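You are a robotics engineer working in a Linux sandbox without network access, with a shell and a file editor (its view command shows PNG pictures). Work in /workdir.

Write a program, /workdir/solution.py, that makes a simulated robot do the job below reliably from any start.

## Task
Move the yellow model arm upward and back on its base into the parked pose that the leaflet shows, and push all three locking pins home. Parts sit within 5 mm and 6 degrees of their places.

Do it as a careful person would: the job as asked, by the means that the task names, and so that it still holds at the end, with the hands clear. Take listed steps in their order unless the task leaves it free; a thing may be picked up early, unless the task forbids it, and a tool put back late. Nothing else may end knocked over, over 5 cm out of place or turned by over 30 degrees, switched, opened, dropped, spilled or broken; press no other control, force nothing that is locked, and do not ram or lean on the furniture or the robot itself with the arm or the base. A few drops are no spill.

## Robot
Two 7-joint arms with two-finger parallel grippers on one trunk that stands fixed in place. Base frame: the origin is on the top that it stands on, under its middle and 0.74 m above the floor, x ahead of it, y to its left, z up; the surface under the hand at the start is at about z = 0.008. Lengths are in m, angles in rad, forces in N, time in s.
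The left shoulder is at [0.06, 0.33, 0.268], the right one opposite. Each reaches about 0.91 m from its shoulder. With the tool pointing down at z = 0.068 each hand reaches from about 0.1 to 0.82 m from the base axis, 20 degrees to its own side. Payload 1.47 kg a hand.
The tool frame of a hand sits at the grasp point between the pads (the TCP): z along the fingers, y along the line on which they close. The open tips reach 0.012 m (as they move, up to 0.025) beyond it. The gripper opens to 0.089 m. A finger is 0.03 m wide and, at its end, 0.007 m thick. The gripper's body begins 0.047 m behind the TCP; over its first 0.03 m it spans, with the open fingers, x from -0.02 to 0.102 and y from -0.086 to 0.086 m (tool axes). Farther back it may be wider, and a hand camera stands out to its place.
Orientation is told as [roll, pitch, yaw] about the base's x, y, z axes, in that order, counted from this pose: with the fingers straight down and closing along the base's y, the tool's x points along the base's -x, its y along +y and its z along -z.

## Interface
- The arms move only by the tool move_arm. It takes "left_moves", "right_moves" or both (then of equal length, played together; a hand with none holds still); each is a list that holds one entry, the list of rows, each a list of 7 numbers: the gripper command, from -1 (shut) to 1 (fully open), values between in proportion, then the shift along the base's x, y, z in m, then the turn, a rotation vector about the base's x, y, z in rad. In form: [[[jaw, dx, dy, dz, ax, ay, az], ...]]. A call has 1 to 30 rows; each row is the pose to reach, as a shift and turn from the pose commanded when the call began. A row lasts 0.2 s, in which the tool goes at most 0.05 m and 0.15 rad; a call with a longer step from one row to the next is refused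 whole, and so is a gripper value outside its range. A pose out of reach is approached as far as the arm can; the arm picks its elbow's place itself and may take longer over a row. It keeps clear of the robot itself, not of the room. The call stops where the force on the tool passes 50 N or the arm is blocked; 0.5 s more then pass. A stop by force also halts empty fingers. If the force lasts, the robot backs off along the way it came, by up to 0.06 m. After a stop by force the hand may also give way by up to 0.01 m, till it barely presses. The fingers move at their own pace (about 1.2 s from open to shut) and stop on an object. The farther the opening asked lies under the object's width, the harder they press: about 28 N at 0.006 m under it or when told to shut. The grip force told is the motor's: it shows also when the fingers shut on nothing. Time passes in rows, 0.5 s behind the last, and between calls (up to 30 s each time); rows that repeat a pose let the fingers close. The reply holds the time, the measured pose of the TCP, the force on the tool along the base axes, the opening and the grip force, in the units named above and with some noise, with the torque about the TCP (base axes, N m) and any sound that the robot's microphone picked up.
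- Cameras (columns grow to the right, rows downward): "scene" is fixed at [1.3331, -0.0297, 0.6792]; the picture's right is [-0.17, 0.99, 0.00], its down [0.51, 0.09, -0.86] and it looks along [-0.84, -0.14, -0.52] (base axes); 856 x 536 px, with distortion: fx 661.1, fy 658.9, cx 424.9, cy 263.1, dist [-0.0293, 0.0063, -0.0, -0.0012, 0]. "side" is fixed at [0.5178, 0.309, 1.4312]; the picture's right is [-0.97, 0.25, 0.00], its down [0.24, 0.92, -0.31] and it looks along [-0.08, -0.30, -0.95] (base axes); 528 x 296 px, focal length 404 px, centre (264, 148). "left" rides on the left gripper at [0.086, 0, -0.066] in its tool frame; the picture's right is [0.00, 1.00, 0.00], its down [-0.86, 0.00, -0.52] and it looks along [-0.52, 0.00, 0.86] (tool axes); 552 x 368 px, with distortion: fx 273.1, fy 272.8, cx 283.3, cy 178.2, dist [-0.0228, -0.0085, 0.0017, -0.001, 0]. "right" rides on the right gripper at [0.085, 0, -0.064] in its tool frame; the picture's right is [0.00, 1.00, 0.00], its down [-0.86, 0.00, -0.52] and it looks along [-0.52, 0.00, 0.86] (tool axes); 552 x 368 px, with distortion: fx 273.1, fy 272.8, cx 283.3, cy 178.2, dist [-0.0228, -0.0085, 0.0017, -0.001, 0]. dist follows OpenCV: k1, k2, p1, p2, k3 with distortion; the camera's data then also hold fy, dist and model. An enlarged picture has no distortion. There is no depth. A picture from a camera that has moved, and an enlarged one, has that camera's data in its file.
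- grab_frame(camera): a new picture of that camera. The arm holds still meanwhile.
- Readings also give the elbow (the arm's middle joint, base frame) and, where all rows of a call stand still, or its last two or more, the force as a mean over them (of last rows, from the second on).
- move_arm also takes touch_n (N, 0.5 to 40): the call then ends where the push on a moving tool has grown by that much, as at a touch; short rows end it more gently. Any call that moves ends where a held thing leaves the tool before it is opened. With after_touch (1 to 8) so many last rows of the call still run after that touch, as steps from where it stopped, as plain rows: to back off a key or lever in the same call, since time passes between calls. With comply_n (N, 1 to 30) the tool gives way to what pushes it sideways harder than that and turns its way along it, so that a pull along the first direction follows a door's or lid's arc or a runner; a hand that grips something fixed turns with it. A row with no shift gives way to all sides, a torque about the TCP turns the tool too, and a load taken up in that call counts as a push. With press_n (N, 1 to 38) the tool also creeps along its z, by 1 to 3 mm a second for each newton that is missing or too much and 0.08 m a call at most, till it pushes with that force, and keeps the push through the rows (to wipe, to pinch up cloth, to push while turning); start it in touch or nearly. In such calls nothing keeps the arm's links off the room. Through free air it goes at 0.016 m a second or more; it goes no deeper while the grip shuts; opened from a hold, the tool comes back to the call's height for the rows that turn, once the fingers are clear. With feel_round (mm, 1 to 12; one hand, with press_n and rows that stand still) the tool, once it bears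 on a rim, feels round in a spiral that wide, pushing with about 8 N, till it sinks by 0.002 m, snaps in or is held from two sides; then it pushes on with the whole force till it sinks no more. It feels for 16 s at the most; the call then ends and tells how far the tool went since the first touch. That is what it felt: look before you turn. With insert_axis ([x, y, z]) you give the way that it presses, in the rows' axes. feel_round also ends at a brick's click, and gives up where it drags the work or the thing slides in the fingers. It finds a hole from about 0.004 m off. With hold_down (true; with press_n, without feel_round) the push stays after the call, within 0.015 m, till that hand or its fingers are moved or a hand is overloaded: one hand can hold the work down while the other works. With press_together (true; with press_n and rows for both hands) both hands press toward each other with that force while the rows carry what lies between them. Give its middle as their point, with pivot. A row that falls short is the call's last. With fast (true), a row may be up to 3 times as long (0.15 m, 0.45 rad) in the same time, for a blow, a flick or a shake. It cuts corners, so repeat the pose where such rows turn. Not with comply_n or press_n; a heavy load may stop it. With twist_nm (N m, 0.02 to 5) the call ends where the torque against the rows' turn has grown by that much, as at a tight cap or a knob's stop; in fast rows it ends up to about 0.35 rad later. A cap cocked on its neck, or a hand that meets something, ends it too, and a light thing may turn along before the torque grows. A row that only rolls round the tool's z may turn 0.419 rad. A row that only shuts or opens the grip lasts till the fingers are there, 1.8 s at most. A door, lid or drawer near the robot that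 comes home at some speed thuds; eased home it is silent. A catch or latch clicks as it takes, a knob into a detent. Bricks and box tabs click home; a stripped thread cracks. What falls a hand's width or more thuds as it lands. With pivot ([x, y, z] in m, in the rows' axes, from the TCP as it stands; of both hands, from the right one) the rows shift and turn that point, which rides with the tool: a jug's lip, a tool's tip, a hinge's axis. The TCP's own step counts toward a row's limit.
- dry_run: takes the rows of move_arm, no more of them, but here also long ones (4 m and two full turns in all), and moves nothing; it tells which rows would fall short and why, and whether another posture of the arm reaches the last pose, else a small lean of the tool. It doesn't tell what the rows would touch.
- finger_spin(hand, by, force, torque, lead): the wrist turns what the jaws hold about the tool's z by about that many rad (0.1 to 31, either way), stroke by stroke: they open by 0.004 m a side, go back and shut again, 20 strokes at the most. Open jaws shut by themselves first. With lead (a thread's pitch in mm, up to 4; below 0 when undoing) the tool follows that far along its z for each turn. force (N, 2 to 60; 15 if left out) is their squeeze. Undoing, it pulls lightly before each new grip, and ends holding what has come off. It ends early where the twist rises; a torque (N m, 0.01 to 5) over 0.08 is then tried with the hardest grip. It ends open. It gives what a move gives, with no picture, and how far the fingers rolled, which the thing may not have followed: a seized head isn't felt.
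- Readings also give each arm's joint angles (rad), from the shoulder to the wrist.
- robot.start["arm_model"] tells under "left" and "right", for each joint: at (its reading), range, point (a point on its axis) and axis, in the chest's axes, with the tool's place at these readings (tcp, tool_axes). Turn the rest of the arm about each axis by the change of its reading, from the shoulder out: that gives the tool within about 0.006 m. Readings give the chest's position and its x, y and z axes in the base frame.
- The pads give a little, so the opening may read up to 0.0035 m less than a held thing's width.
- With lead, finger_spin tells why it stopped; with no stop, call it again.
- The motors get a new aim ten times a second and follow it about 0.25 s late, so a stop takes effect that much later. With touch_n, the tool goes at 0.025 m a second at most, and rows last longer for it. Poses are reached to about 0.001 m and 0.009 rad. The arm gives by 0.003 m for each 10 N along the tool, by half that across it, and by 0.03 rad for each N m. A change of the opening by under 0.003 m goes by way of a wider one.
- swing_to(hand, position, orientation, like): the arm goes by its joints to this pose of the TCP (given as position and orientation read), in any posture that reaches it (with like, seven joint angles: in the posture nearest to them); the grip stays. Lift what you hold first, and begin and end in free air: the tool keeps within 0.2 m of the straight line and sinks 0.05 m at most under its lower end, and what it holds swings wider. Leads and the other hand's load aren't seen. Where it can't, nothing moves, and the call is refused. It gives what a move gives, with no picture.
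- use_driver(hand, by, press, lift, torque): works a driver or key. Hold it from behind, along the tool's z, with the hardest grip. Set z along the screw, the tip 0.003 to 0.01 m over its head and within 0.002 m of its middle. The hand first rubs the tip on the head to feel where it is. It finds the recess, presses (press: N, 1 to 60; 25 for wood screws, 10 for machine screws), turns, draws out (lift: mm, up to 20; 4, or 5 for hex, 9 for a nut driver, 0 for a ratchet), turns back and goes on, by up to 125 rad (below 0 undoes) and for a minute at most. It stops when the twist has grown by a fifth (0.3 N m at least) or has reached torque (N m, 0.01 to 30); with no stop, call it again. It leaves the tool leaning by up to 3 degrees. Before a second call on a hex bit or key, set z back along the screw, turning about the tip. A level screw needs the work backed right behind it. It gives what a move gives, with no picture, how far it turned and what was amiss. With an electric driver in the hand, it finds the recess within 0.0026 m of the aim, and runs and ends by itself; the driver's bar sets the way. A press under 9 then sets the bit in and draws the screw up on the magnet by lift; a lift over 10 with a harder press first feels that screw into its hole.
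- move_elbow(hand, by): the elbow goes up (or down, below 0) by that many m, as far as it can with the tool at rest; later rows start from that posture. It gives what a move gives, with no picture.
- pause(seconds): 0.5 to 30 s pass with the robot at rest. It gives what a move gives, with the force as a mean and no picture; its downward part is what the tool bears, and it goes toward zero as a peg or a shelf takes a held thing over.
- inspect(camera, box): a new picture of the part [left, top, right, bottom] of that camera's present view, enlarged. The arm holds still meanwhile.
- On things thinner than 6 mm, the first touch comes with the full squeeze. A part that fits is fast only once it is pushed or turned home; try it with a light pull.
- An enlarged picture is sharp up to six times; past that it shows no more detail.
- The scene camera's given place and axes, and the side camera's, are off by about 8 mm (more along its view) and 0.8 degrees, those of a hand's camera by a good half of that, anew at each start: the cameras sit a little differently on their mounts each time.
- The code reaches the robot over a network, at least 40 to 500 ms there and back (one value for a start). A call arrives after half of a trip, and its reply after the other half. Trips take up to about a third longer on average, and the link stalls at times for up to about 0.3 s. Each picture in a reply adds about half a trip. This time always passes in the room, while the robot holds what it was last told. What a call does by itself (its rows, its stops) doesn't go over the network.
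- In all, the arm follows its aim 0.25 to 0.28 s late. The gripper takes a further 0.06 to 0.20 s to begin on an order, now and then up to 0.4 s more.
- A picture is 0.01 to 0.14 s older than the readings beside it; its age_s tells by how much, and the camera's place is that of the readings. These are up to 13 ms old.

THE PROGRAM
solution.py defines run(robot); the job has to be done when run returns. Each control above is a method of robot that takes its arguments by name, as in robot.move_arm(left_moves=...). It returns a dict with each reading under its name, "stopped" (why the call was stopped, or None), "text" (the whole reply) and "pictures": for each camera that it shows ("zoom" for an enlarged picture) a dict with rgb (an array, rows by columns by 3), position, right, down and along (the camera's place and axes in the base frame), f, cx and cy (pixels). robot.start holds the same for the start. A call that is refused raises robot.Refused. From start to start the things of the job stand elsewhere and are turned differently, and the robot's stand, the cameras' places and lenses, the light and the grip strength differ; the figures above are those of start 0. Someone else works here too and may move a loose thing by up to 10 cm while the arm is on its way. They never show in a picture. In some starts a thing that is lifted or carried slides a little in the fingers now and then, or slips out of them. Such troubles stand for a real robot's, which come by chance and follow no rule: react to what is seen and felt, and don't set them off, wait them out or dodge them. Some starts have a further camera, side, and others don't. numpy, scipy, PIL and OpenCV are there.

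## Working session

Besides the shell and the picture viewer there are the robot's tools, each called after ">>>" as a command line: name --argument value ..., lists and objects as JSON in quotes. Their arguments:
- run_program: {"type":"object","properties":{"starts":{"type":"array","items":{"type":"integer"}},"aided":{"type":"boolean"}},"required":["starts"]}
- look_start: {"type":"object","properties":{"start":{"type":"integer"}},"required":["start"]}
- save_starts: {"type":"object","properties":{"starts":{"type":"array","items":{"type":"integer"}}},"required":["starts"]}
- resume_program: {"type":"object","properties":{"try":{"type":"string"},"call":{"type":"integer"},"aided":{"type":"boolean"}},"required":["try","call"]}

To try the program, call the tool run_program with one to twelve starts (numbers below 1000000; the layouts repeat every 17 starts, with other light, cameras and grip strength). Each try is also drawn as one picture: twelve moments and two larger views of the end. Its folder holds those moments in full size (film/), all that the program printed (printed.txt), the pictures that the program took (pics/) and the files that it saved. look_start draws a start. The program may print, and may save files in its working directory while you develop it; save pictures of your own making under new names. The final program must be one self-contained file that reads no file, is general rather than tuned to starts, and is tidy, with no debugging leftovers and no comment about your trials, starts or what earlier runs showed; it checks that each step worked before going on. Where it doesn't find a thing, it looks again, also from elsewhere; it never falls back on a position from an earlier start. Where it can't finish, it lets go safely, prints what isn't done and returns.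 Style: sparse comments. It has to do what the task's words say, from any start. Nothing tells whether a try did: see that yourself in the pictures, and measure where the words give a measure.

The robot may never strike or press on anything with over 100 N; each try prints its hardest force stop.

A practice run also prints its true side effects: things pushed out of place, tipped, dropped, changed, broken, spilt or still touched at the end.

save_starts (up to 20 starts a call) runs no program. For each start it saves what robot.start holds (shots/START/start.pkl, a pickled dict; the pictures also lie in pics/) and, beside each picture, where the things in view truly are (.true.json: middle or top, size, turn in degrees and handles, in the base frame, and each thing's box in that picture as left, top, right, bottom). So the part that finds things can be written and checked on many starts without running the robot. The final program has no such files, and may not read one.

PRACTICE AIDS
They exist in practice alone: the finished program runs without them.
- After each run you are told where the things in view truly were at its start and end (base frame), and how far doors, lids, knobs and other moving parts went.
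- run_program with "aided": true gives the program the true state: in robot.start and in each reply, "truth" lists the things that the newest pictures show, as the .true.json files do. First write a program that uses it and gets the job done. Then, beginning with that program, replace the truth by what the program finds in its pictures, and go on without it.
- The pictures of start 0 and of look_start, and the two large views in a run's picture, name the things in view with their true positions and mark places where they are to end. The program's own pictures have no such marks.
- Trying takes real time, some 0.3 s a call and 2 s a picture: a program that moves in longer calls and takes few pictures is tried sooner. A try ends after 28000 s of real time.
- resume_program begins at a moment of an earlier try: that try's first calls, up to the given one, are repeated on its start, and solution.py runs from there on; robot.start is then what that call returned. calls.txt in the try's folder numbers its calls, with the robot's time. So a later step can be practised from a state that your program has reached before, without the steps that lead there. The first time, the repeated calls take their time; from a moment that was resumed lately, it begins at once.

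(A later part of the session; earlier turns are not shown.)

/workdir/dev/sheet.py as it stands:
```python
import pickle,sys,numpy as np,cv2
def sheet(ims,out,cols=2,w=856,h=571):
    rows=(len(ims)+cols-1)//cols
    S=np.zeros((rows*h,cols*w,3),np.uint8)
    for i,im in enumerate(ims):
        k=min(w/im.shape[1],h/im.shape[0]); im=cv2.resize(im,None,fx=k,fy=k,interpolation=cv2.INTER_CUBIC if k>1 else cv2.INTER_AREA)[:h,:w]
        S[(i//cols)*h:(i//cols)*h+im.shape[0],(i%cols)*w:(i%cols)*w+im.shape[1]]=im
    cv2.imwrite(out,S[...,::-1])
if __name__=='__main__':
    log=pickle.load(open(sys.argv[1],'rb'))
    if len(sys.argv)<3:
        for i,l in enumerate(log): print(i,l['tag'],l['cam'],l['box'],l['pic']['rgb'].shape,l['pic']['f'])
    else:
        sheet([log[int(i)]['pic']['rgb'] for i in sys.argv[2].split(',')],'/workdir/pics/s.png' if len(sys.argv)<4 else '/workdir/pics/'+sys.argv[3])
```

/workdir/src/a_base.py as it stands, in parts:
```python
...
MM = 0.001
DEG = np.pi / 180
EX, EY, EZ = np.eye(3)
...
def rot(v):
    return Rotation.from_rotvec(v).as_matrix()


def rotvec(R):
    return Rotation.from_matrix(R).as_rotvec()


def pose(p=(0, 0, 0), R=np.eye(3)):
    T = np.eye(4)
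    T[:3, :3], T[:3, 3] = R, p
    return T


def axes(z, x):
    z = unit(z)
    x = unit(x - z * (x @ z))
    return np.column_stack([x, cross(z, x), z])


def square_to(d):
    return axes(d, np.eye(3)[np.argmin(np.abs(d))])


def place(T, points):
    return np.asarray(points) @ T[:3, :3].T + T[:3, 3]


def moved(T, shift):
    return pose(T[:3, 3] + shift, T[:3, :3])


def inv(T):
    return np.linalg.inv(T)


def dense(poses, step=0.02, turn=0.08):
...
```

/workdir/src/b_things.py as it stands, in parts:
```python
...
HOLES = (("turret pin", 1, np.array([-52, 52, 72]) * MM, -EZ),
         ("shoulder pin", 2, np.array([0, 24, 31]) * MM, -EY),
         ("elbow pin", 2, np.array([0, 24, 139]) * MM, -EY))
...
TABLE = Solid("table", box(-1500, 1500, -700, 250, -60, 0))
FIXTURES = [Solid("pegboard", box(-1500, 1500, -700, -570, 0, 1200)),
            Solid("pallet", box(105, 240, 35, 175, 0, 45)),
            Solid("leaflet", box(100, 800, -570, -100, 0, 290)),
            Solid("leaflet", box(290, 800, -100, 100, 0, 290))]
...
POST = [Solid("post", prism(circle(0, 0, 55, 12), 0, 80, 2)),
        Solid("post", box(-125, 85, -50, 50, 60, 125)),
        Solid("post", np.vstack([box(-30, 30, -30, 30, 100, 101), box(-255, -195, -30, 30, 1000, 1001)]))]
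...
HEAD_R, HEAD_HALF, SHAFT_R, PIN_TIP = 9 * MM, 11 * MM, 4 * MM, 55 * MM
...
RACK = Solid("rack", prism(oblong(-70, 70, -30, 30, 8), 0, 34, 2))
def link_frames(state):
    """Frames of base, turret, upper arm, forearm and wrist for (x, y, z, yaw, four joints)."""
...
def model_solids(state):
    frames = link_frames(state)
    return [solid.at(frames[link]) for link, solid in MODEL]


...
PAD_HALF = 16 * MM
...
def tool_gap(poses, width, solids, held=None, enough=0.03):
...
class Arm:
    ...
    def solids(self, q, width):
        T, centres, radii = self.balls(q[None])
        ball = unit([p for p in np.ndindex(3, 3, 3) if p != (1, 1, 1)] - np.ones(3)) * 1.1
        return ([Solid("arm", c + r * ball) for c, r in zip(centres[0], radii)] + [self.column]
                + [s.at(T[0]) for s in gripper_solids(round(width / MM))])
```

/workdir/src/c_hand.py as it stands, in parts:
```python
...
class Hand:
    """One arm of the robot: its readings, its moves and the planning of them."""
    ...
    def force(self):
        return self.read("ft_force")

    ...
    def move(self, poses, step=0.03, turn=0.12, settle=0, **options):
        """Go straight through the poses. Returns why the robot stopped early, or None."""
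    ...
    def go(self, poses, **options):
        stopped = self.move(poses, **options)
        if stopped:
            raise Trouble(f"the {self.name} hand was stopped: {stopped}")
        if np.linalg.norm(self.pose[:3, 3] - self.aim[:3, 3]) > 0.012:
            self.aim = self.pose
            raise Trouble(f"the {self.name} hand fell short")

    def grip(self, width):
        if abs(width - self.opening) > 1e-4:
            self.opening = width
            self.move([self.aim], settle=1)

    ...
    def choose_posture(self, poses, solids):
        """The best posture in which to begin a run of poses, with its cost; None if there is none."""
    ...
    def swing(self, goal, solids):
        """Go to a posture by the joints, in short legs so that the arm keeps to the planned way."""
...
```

View /workdir/pics/s.png

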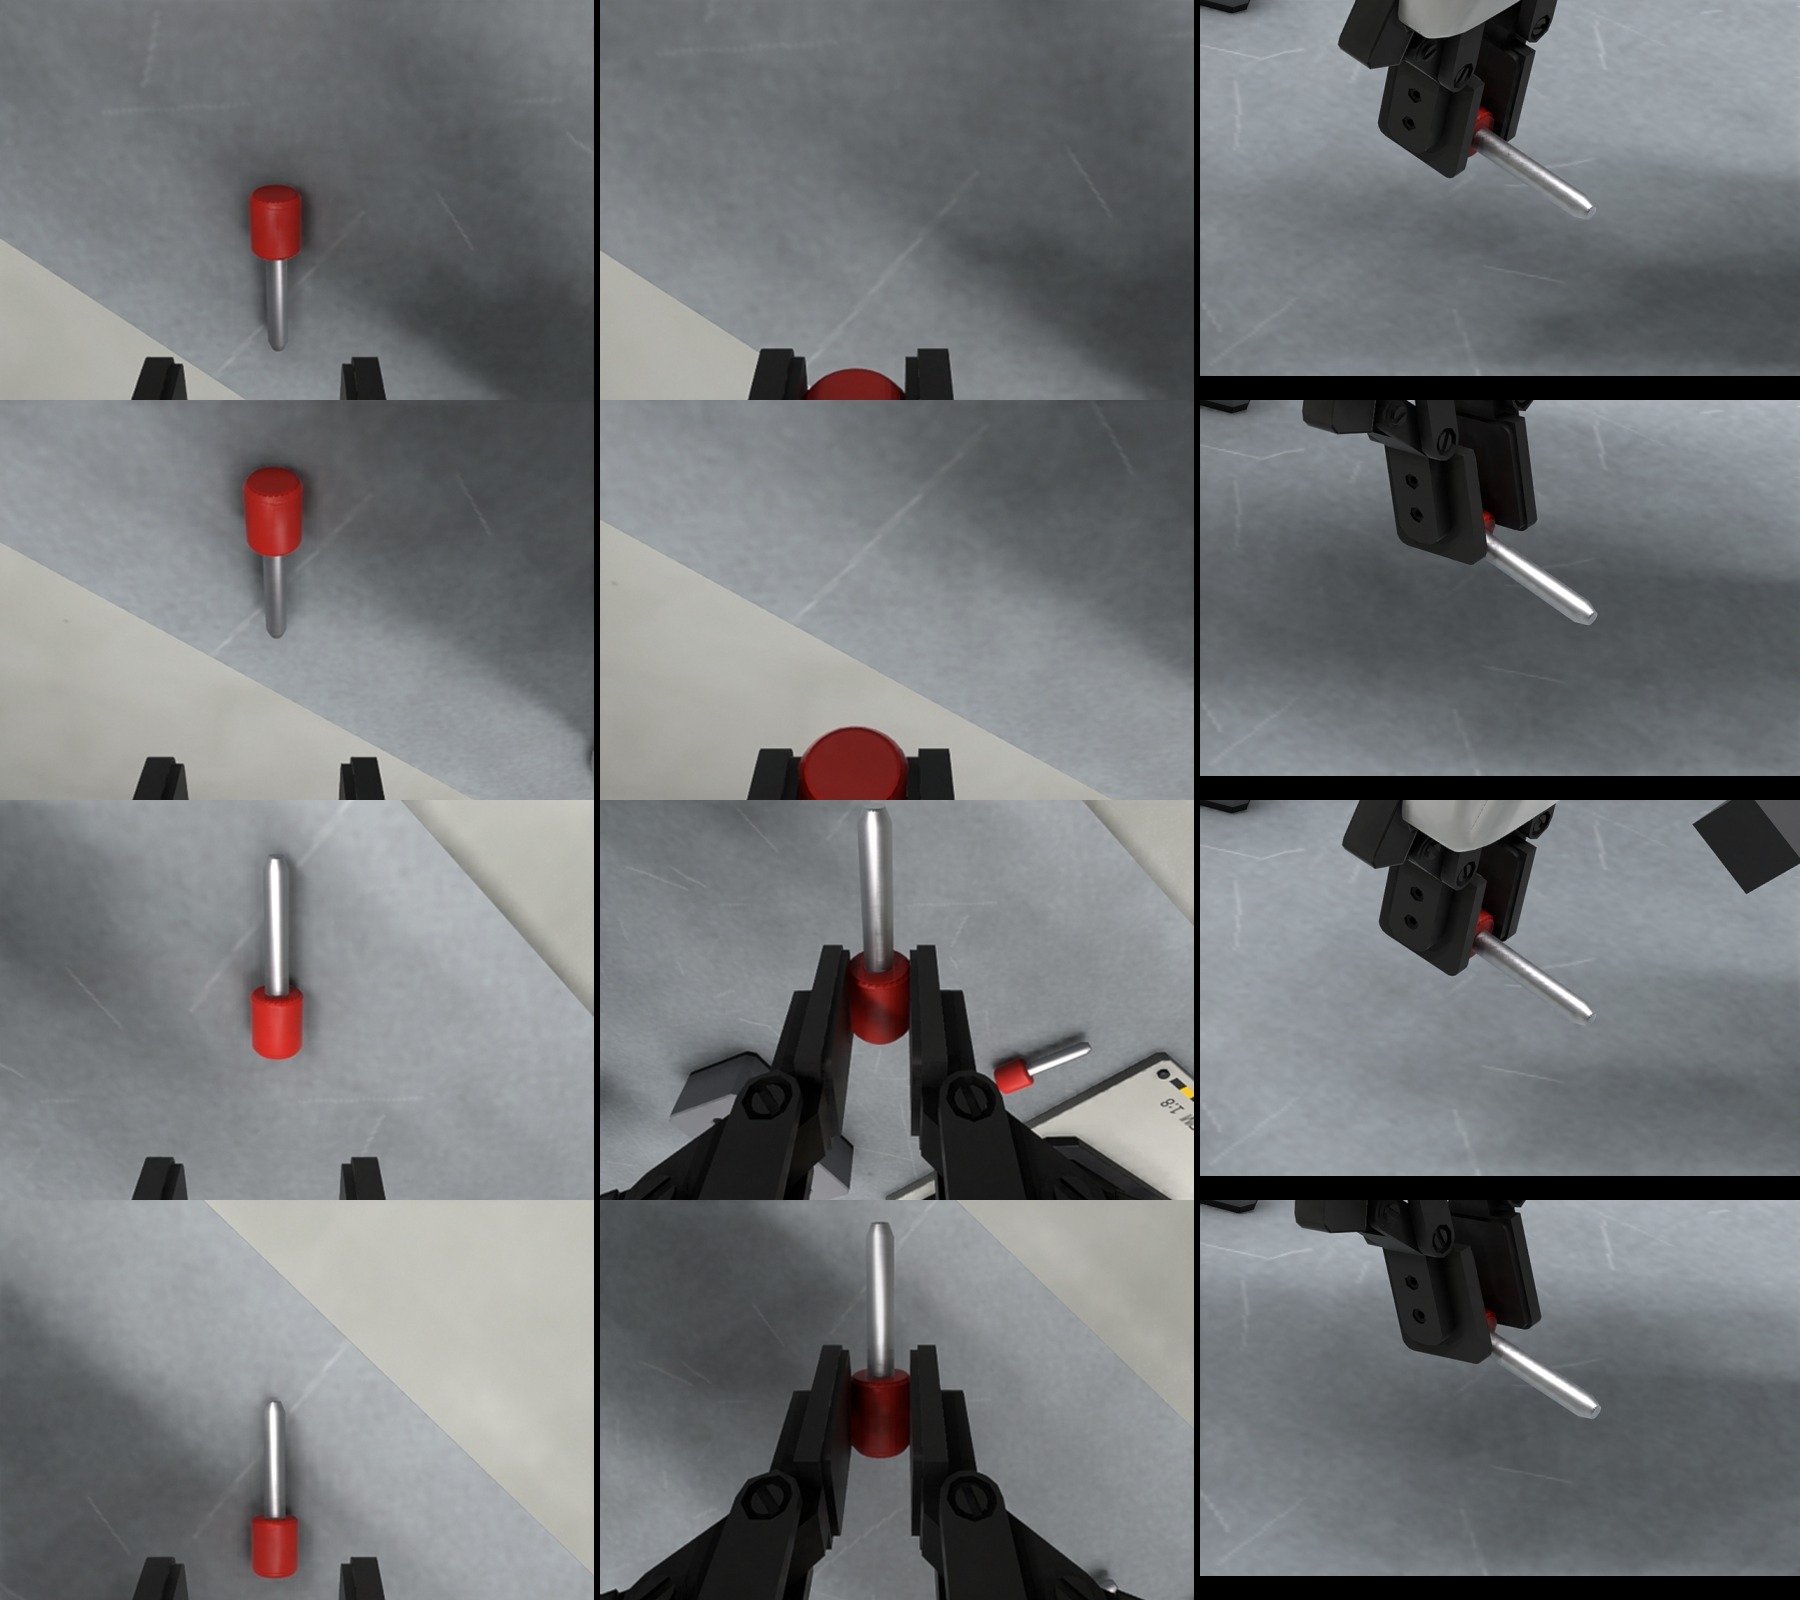

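```bash
cd /workdir/src
cat > ../dev/x2.py <<'E'
import pickle
class J:
    def __init__(s,robot): s.robot=robot; s.state=robot.start; s.log=[]
def grasp_in_tool(t,side):
    d=np.array([side*np.cos(t),0,np.sin(t)]); down=np.array([-side*np.sin(t),0,np.cos(t)])
    corner=np.array([-side*PAD_HALF,0,.025]); a=corner-down*.0075
    s0=-.0075*np.tan(t); s1=min(2*PAD_HALF/np.cos(t)+s0,.0075/max(np.tan(t),1e-6))
    return pose(a+d*(s0+s1)/2,axes(d,down))
def carry(A,B,G,via,long):
    a,b=(A@G)[:3,3],(B@G)[:3,3]; q=Rotation.from_matrix(B[:3,:3]@A[:3,:3].T).as_quat(); q=q*np.sign(q[3]+1e-12)
    yaw=2*np.arctan2(q[2],q[3]); lean=rotvec(rot(-yaw*EZ)@B[:3,:3]@A[:3,:3].T)
    if long: yaw-=2*np.pi*np.sign(yaw)
    pts=np.array([a,*via,b]); cum=np.r_[0,np.cumsum(np.linalg.norm(np.diff(pts,axis=0),axis=1))]; s=np.unique(np.r_[np.linspace(0,1,13),cum/cum[-1]])
    out=[]
    for k in s:
        R=rot(k*yaw*EZ)@rot(k*lean)@A[:3,:3]; out.append(pose(np.array([np.interp(k*cum[-1],cum,c) for c in pts.T])-R@G[:3,3],R))
    return out
def run(robot):
    j=J(robot); L=Hand(j,'left'); Rr=Hand(j,'right')
    st=np.r_[.3957,-.1836,0,-45*DEG,np.array([0.1,18.3,-147.3,35.2])*DEG]; F=link_frames(st); M=F[0]
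    room=[s.at(M) for s in [TABLE]+FIXTURES]+POST+model_solids(st)+Rr.arm.solids(Rr.joints,.089)+[RACK.at(M@pose([-.252,-.058,0],rot(EZ*161*DEG)))]
    sc=robot.grab_frame(camera='scene'); tr=sc['truth']; sc=sc['pictures']['scene']
    def px(P):
        q=np.array(P)-sc['position']; return np.array([q@sc['right'],q@sc['down']])/(q@sc['along'])*sc['f']+[sc['cx'],sc['cy']]
    def snap(cam,box,tag):
        r=robot.inspect(camera=cam,box=[int(b) for b in box]); j.log.append(dict(tag=tag,cam=cam,box=box,pic=r['pictures']['zoom'],state={k:v for k,v in j.state.items() if k not in('pictures','arm_model')},truth=r.get('truth')))
        return r['truth']
    def scene(P,tag): c=px(P); return snap('scene',[c[0]-80,c[1]-50,c[0]+80,c[1]+50],tag)
    def pin(tr,near):
        x=min([x for x in tr if x['name']=='locking pin'],key=lambda x:np.linalg.norm(np.array(x['centre'])-near)); print('   pin',x['centre'],x['yaw'],x['tilt'],[(t['name'][6:],t['now']) for t in tr if 'now' in t]); return x
    def sh(tag): print(tag,'F',(L.force@M[:3,:3]).round(1),'w',L.width,'lag',((L.pose-L.aim)[:3,3]@M[:3,:3]*1000).round(1),j.state['stopped'] or '',*[s for s in j.state['text'].split('\n') if 'ound' in s])
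    for hi,near,yaw in ((0,[.370,.019,.009],-58),(2,[.277,.203,.009],-3)):
        name,link,mouth,way=HOLES[hi]; H=F[link]@pose(mouth,square_to(way)); way=H[:3,2]
        a=(yaw+90)*DEG; d=np.array([np.cos(a),np.sin(a),0]); near=np.array(near)
        P=pose(near-d*.022,axes(d,-EZ)); best=[]
        for t in (25,35):
          G=grasp_in_tool(t*DEG,1); T=P@inv(G); up=moved(T,EZ*.10)
          if tool_gap([T],.032,room)[0]<.001: continue
          for psi in np.arange(0,360,30):
            at=lambda s:H@pose(EZ*(s-PIN_TIP),rot(EZ*psi*DEG))@inv(G)
            g=tool_gap([at(.03),at(0)],.032,room).min()
            if g<.002: continue
            for long in (0,1):
                c=carry(up,at(-.05),G,[],long)
                if tool_gap(dense(c),.018,room,G).min()<.008: continue
                r=L.choose_posture([up,T,*c,at(.03)],room)
                if r: best.append((r[0],t,psi,long,r[1],G,T,c,g))
        best.sort(key=lambda b:b[0]); print([(round(b[0],2),b[1],int(b[2]),b[3],round(b[8],3)) for b in best])
        _,t,psi,long,q,G,T,c,g=best[0]; up=c[0]
        at=lambda s:H@pose(EZ*(s-PIN_TIP),rot(EZ*psi*DEG))@inv(G)
        L.grip(.032); L.swing(q,room); L.go([up]); L.go([moved(T,EZ*.012)]); L.go([T],step=.006); L.grip(0); sh('shut')
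        snap('left',[130,120,430,368],'held')
        L.go(c); L.go([at(-.01)],step=.015,settle=2); sh('front'); pin(scene(H[:3,3]-way*.03,'front'),H[:3,3]); snap('left',[150,100,420,320],'front'); print('   expect',place(L.pose@G,EZ*.022).round(4),H[:3,3])
        ax=(at(0)@G)[:3,:3]; print('axes',(ax.T@M[:3,:3]).round(2))
        for off in ([0,0],[0,2],[0,-2],[2,0],[-2,0],[0,3.5],[3.5,0]):
            o=ax[:,:2]@off*MM
            L.go([moved(at(-.004),o)],step=.01,settle=1); f0=L.force
            s=L.move([moved(at(.012),o)],step=.002,touch_n=10); sh(f'off {off} depth {(inv(H)@L.pose@G)[2,3]*1000+55:.1f}')
            L.go([moved(at(-.006),o)],step=.006)
        pin(scene(H[:3,3]-way*.03,'front2'),H[:3,3]); snap('left',[150,100,420,320],'front2')
        for s in (-.003,.004,.01,.014,.018,.022,.026,.03):
            r=L.move([at(s)],step=.002,touch_n=12); sh(f'in {s} depth {(inv(H)@L.pose@G)[2,3]*1000+55:.1f}')
            if r: break
        L.grip(.03); sh('open'); L.go([at(-.012)],step=.01); pin(scene(H[:3,3],'left in'),H[:3,3]); L.grip(0)
        Gp=pose(np.array([PAD_HALF,0,.0243])-G[:3,0]*.002+G[:3,2]*HEAD_HALF,G[:3,:3])
        ap=lambda s:H@pose(EZ*(s-PIN_TIP),rot(EZ*psi*DEG))@inv(Gp)
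        L.go([ap(.02)],step=.01)
        for s in (.03,.034,.037,.039,.041,.043,.045,.047,.049,.051):
            r=L.move([ap(s)],step=.002); sh(f'push {s} depth {(inv(H)@L.pose@Gp)[2,3]*1000+55:.1f}')
            if np.linalg.norm(L.force)>15: break
        L.go([ap(.0)],step=.01); pin(scene(H[:3,3],'home'),H[:3,3]); snap('left',[150,100,420,320],'home'); print('   expect',H[:3,3]+way*.011)
        L.go([ap(-.04)])
    pickle.dump(j.log,open('log.pkl','wb'))
E
cat a_base.py b_things.py c_hand.py ../dev/x2.py > ../solution.py
```

```text
(no output)
```

>>> resume_program --try "runs/007_start5" --call 106 --aided true

```text
start 5: the program ran to its end; ended at 256 s after 133 calls; force stops 0; side effects: ma pin1 on the floor; picture: runs/009_start5/film.png
truly, at the start (base frame, m): locking pin middle [0.193, -0.123, 0.009], turned -65.0 degrees; locking pin middle [0.277, 0.203, 0.009], turned -3.0 degrees; locking pin middle [0.37, 0.019, 0.009], turned -58.0 degrees; model forearm middle [0.538, -0.245, 0.196], turned to -98.0 degrees (shut -148.0, open -60.0); model upper arm middle [0.46, -0.19, 0.172], turned to -55.0 degrees (shut -55.0, open 18.0); model turret middle [0.39, -0.192, 0.1], turned to 28.0 degrees (shut -40.0, open 60.0); model wrist middle [0.593, -0.233, 0.08], turned to -27.0 degrees (shut -50.0, open 35.0); locking pin rack middle [0.177, -0.047, 0.017], turned 116.0 degrees
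truly, at the end (base frame, m): locking pin middle [0.193, -0.123, 0.009], turned -65.0 degrees; locking pin middle [1.281, 0.436, -0.731], turned 116.0 degrees; locking pin middle [0.396, -0.11, 0.062], turned -23.0 degrees; model upper arm middle [0.388, -0.159, 0.202], turned to 17.4 degrees (shut -55.0, open 18.0); model forearm middle [0.366, -0.177, 0.269], turned to -148.2 degrees (shut -148.0, open -60.0); model wrist middle [0.458, -0.229, 0.196], turned to 34.0 degrees (shut -50.0, open 35.0); model turret middle [0.387, -0.188, 0.1], turned to 0.5 degrees (shut -40.0, open 60.0); locking pin rack middle [0.177, -0.047, 0.017], turned 116.0 degrees; leaflet middle [0.668, -0.671, 0.133], turned 116.0 degrees
truly, parts that move: model forearm turns from -148 (shut) to -60 (open) degrees: -98 at the start, -148.2 to -98 on the way, -148.2 at the end; model upper arm turns from -55 (shut) to 18 (open) degrees: -55 at the start, -55 to 18.3 on the way, 17.4 at the end; model turret turns from -40 (shut) to 60 (open) degrees: 28 at the start, -0 to 28 on the way, 0.5 at the end; model wrist turns from -50 (shut) to 35 (open) degrees: -27 at the start, -27 to 35.2 on the way, 34 at the end

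off [0, -2] depth 9.7 F [4.3 1.6 1. ] w 0.0175 lag [1.1 2.2 2. ] 
off [2, 0] depth 0.1 F [ 0.2  0.9 -1.3] w 0.0174 lag [0. 0. 0.] stopped in row 8 (left hand): the force on the tool changed by as much as was asked; the commanded pose now lies on the row's line, as far along as the tool got
off [-2, 0] depth 12.5 F [-0.5  0.2 -0.3] w 0.0174 lag [ 0.  -0.5 -0.3] 
off [0, 3.5] depth -0.1 F [-0.8  0.6 -0.2] w 0.0174 lag [0. 0. 0.] stopped in row 8 (left hand): the force on the tool changed by as much as was asked; the commanded pose now lies on the row's line, as far along as the tool got
off [3.5, 0] depth -0.1 F [0.3 0.1 0.3] w 0.0174 lag [0. 0. 0.] stopped in row 8 (left hand): the force on the tool changed by as much as was asked; the commanded pose now lies on the row's line, as far along as the tool got
   pin [0.41, -0.11, 0.255] 135.0 86 [('forearm', -148.0), ('upper arm', 18.3), ('wrist', 34.2), ('turret', 0.2)]
in -0.003 depth -2.4 F [-0.6  0.  -0.6] w 0.0174 lag [ 0.  -0.5  0.2] 
in 0.004 depth 0.2 F [-1.3  4.  -0.9] w 0.0174 lag [0.2 3.7 0.6] 
in 0.01 depth 0.4 F [-3.3 12.2  0.6] w 0.0174 lag [0.  9.3 1. ] 
in 0.014 depth 0.7 F [-3.7 16.3  0.1] w 0.0174 lag [ 0.3 12.9  1.2] 
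in 0.018 depth 1.1 F [-3.7 19.8 -0.1] w 0.0182 lag [ 0.3 16.4  1.7] 
in 0.022 depth 1.4 F [-5.3 22.4  1.3] w 0.0182 lag [ 0.6 20.1  2.1] 
in 0.026 depth 6.6 F [-3.2 23.1  1.5] w 0.0182 lag [ 0.8 18.8  2.9] 
in 0.03 depth 13.6 F [-1.6 18.2  1.7] w 0.0182 lag [ 1.3 15.9  3.4] 
open F [-0.  -0.3  0.1] w 0.0304 lag [ 1.4 16.2  4.1] 
   pin [0.193, -0.123, 0.009] -65.0 90 [('forearm', -148.2), ('upper arm', 17.4), ('wrist', 34.0), ('turret', 0.5)]
push 0.03 depth 29.7 F [ 0.9 -0.5  0.4] w 0.0 lag [ 0.   0.3 -0.3] 
push 0.034 depth 33.7 F [ 1.1 -0.4  0.1] w 0.0 lag [ 0.6  0.3 -0.3] 
push 0.037 depth 37.2 F [0.4 0.1 1.3] w 0.0 lag [-0.1 -0.2 -0.5] 
push 0.039 depth 39.1 F [-0.5  0.2  0.1] w 0.0 lag [-0.1 -0.1  0.8] 
push 0.041 depth 41.4 F [-1.2 -0.8  0. ] w 0.0 lag [-0.1 -0.4 -0.3] 
push 0.043 depth 43.4 F [ 0.2 -0.8 -0.7] w 0.0 lag [-0.1 -0.3 -0.3] 
push 0.045 depth 45.2 F [ 0.9 -0.4 -0.1] w 0.0 lag [ 0.2 -0.2 -0.3] 
push 0.047 depth 47.4 F [-0.3 -0.1  0.1] w 0.0 lag [-0.7 -0.4 -0.6] 
push 0.049 depth 48.9 F [-0.1 -0.4  0.2] w 0.0 lag [-0.7  0.1  0.7] 
push 0.051 depth 50.8 F [ 0.5  0.4 -0.3] w 0.0 lag [-0.3  0.2  0.4] 
   pin [0.193, -0.123, 0.009] -65.0 90 [('upper arm', 17.4), ('forearm', -148.2), ('wrist', 34.0), ('turret', 0.5)]
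   expect [ 0.37396087 -0.14358385  0.25997014]
```

```bash
cd /workdir; head -50 runs/009_start5/printed.txt | cut -c1-200; cd dev;  python3 - <<'E'
import pickle
from sheet import sheet
log=pickle.load(open('../runs/009_start5/log.pkl','rb'))
print([(i,l['tag'],l['cam']) for i,l in enumerate(log)])
sheet([log[i]['pic']['rgb'] for i in (1,2,3,5,6,7,9,10,11,12,13,15)],'../pics/s.png',3,600,400)
E
```

```text
[(np.float64(1.51), 25, 60, 0, np.float64(0.005)), (np.float64(1.51), 25, 90, 0, np.float64(0.002)), (np.float64(1.53), 25, 30, 0, np.float64(0.005)), (np.float64(1.58), 25, 120, 0, np.float64(0.002))
shut F [-0.2  0.2  0.2] w 0.0181 lag [0.5 0.9 0.2] 
front F [-0.6 -0.3 -0.4] w 0.0181 lag [-0.3  0.5  0. ] 
   pin [0.396, -0.109, 0.116] -15.0 1 [('upper arm', 18.3), ('turret', 0.1), ('forearm', -147.3), ('wrist', 35.2)]
   expect [ 0.3956 -0.1095  0.1151] [ 0.39557165 -0.11006101  0.072     ]
axes [[ 0.5  -0.87  0.  ]
 [-0.87 -0.5   0.  ]
 [ 0.   -0.   -1.  ]]
off [0, 0] depth 11.8 F [-0.1  0.9 -1.3] w 0.0181 lag [0.7 1.  0.1] 
off [0, 2] depth 11.1 F [1.8 0.4 0.5] w 0.0181 lag [1.4 1.8 0.7] 
off [0, -2] depth 11.6 F [-3.1 -0.6  1.4] w 0.0181 lag [-0.3  0.4  0.2] 
off [2, 0] depth 11.4 F [-1.1  1.3  0.3] w 0.0181 lag [-0.   1.7  0.5] 
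off [-2, 0] depth 12.1 F [ 0.5 -0.6  0. ] w 0.0181 lag [ 0.6  0.7 -0.3] 
off [0, 3.5] depth 10.4 F [4.4 2.4 0.6] w 0.0181 lag [1.8 3.4 1.4] 
off [3.5, 0] depth 0.2 F [-0.2  0.1  0.2] w 0.0181 lag [0. 0. 0.] stopped in row 7 (left hand): the force on the tool changed by as much as was asked; the commanded pose now lies on the row's line, as
   pin [0.395, -0.114, 0.112] -16.0 2 [('upper arm', 18.3), ('turret', 0.1), ('forearm', -147.6), ('wrist', 34.8)]
in -0.003 depth -2.8 F [ 0.5 -0.9 -0.2] w 0.0181 lag [ 0.4  0.6 -0.2] 
in 0.004 depth 3.2 F [-1.   0.6  0.2] w 0.0181 lag [-0.1  0.3  0.8] 
in 0.01 depth 10.4 F [-0.6  1.  -0.7] w 0.0181 lag [-0.4  0.4 -0.4] 
in 0.014 depth 13.7 F [-0.4  2.8  0.2] w 0.0181 lag [0.  0.1 0.3] 
in 0.018 depth 18.0 F [ 0.1  1.  -0.2] w 0.0181 lag [-0.2  0.2  0. ] 
in 0.022 depth 22.1 F [-0.1  0.4 -0.2] w 0.0181 lag [ 0.   0.3 -0.1] 
in 0.026 depth 25.8 F [0.7 0.3 0.1] w 0.0181 lag [-0.2  0.3  0.1] 
in 0.03 depth 29.6 F [ 0.1 -0.4 -0.5] w 0.0181 lag [-0.2  0.3  0.3] 
open F [0.1 1.1 0.6] w 0.0298 lag [-0.1  0.3  0.4] 
   pin [0.193, -0.123, 0.009] -65.0 90 [('upper arm', 18.3), ('turret', 0.1), ('forearm', -147.6), ('wrist', 34.7)]
push 0.03 depth 30.3 F [ 0.6 -0.5 -0.2] w 0.0 lag [ 0.1  0.6 -0.3] 
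push 0.034 depth 33.5 F [ 0.4  0.5 -0.1] w 0.0 lag [0.1 0.6 0.5] 
push 0.037 depth 37.1 F [-0.3  0.4  0. ] w 0.0 lag [-0.  -0.5 -0.1] 
push 0.039 depth 39.5 F [0.2 0.2 0.3] w 0.0 lag [ 0.3 -0.2 -0.5] 
push 0.041 depth 41.1 F [ 0.4 -0.4  0.3] w 0.0 lag [ 0.3  0.  -0.1] 
push 0.043 depth 42.7 F [ 0.4 -0.6  0. ] w 0.0 lag [ 0.5 -0.1  0.3] 
push 0.045 depth 43.9 F [-0.5  0.4  1. ] w 0.0 lag [ 0.4 -0.5  1.1] 
push 0.047 depth 43.9 F [-1.5 -0.2  4.4] w 0.0 lag [ 0.5 -0.5  3. ] 
push 0.049 depth 44.0 F [-2.8  1.2 10.2] w 0.0 lag [ 0.8 -0.4  4.9] 
push 0.051 depth 43.9 F [-5.1  0.1 15.1] w 0.0 lag [ 1.7 -0.4  7. ] 
   pin [0.396, -0.11, 0.062] -23.0 0 [('upper arm', 18.3), ('turret', 0.0), ('forearm', -147.7), ('wrist', 34.6)]
   expect [ 0.39557165 -0.11006101  0.061     ]
[(np.float64(0.81), 25, 270, 1, np.float64(0.002)), (np.float64(0.89), 25, 240, 1, np.float64(0.002)), (np.float64(1.38), 25, 300, 1, np.float64(0.002)), (np.float64(1.77), 25, 30, 0, np.float64(0.002
shut F [-0.3  0.   0. ] w 0.0181 lag [-0.9 -0.6  0.1] 
front F [-0.6  0.3 -0.2] w 0.0175 lag [-0.9 -0.3  0.7] 
   pin [0.411, -0.105, 0.259] 134.0 87 [('forearm', -147.7), ('upper arm', 18.3), ('wrist', 34.6), ('turret', 0.0)]
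   expect [ 0.4112 -0.1048  0.2606] [ 0.38172546 -0.13579211  0.25997014]
axes [[ 0.31  0.   -0.95]
 [ 0.95  0.    0.31]
 [ 0.   -1.   -0.  ]]
off [0, 0] depth 12.2 F [0.6 1.1 2.5] w 0.0175 lag [ 0.  -0.1  1.5] 
off [0, 2] depth 11.8 F [-3.4  0.   3.3] w 0.0175 lag [-0.9  0.3  0.7] 
off [0, -2] depth 9.7 F [4.3 1.6 1. ] w 0.0175 lag [1.1 2.2 2. ] 
off [2, 0] depth 0.1 F [ 0.2  0.9 -1.3] w 0.0174 lag [0. 0. 0.] stopped in row 8 (left hand): the force on the tool changed by as much as was asked; the commanded pose now lies on the row's line, as f
[(0, 'held', 'left'), (1, 'front', 'scene'), (2, 'front', 'left'), (3, 'front2', 'scene'), (4, 'front2', 'left'), (5, 'left in', 'scene'), (6, 'home', 'scene'), (7, 'home', 'left'), (8, 'held', 'left'), (9, 'front', 'scene'), (10, 'front', 'left'), (11, 'front2', 'scene'), (12, 'front2', 'left'), (13, 'left in', 'scene'), (14, 'home', 'scene'), (15, 'home', 'left')]
```

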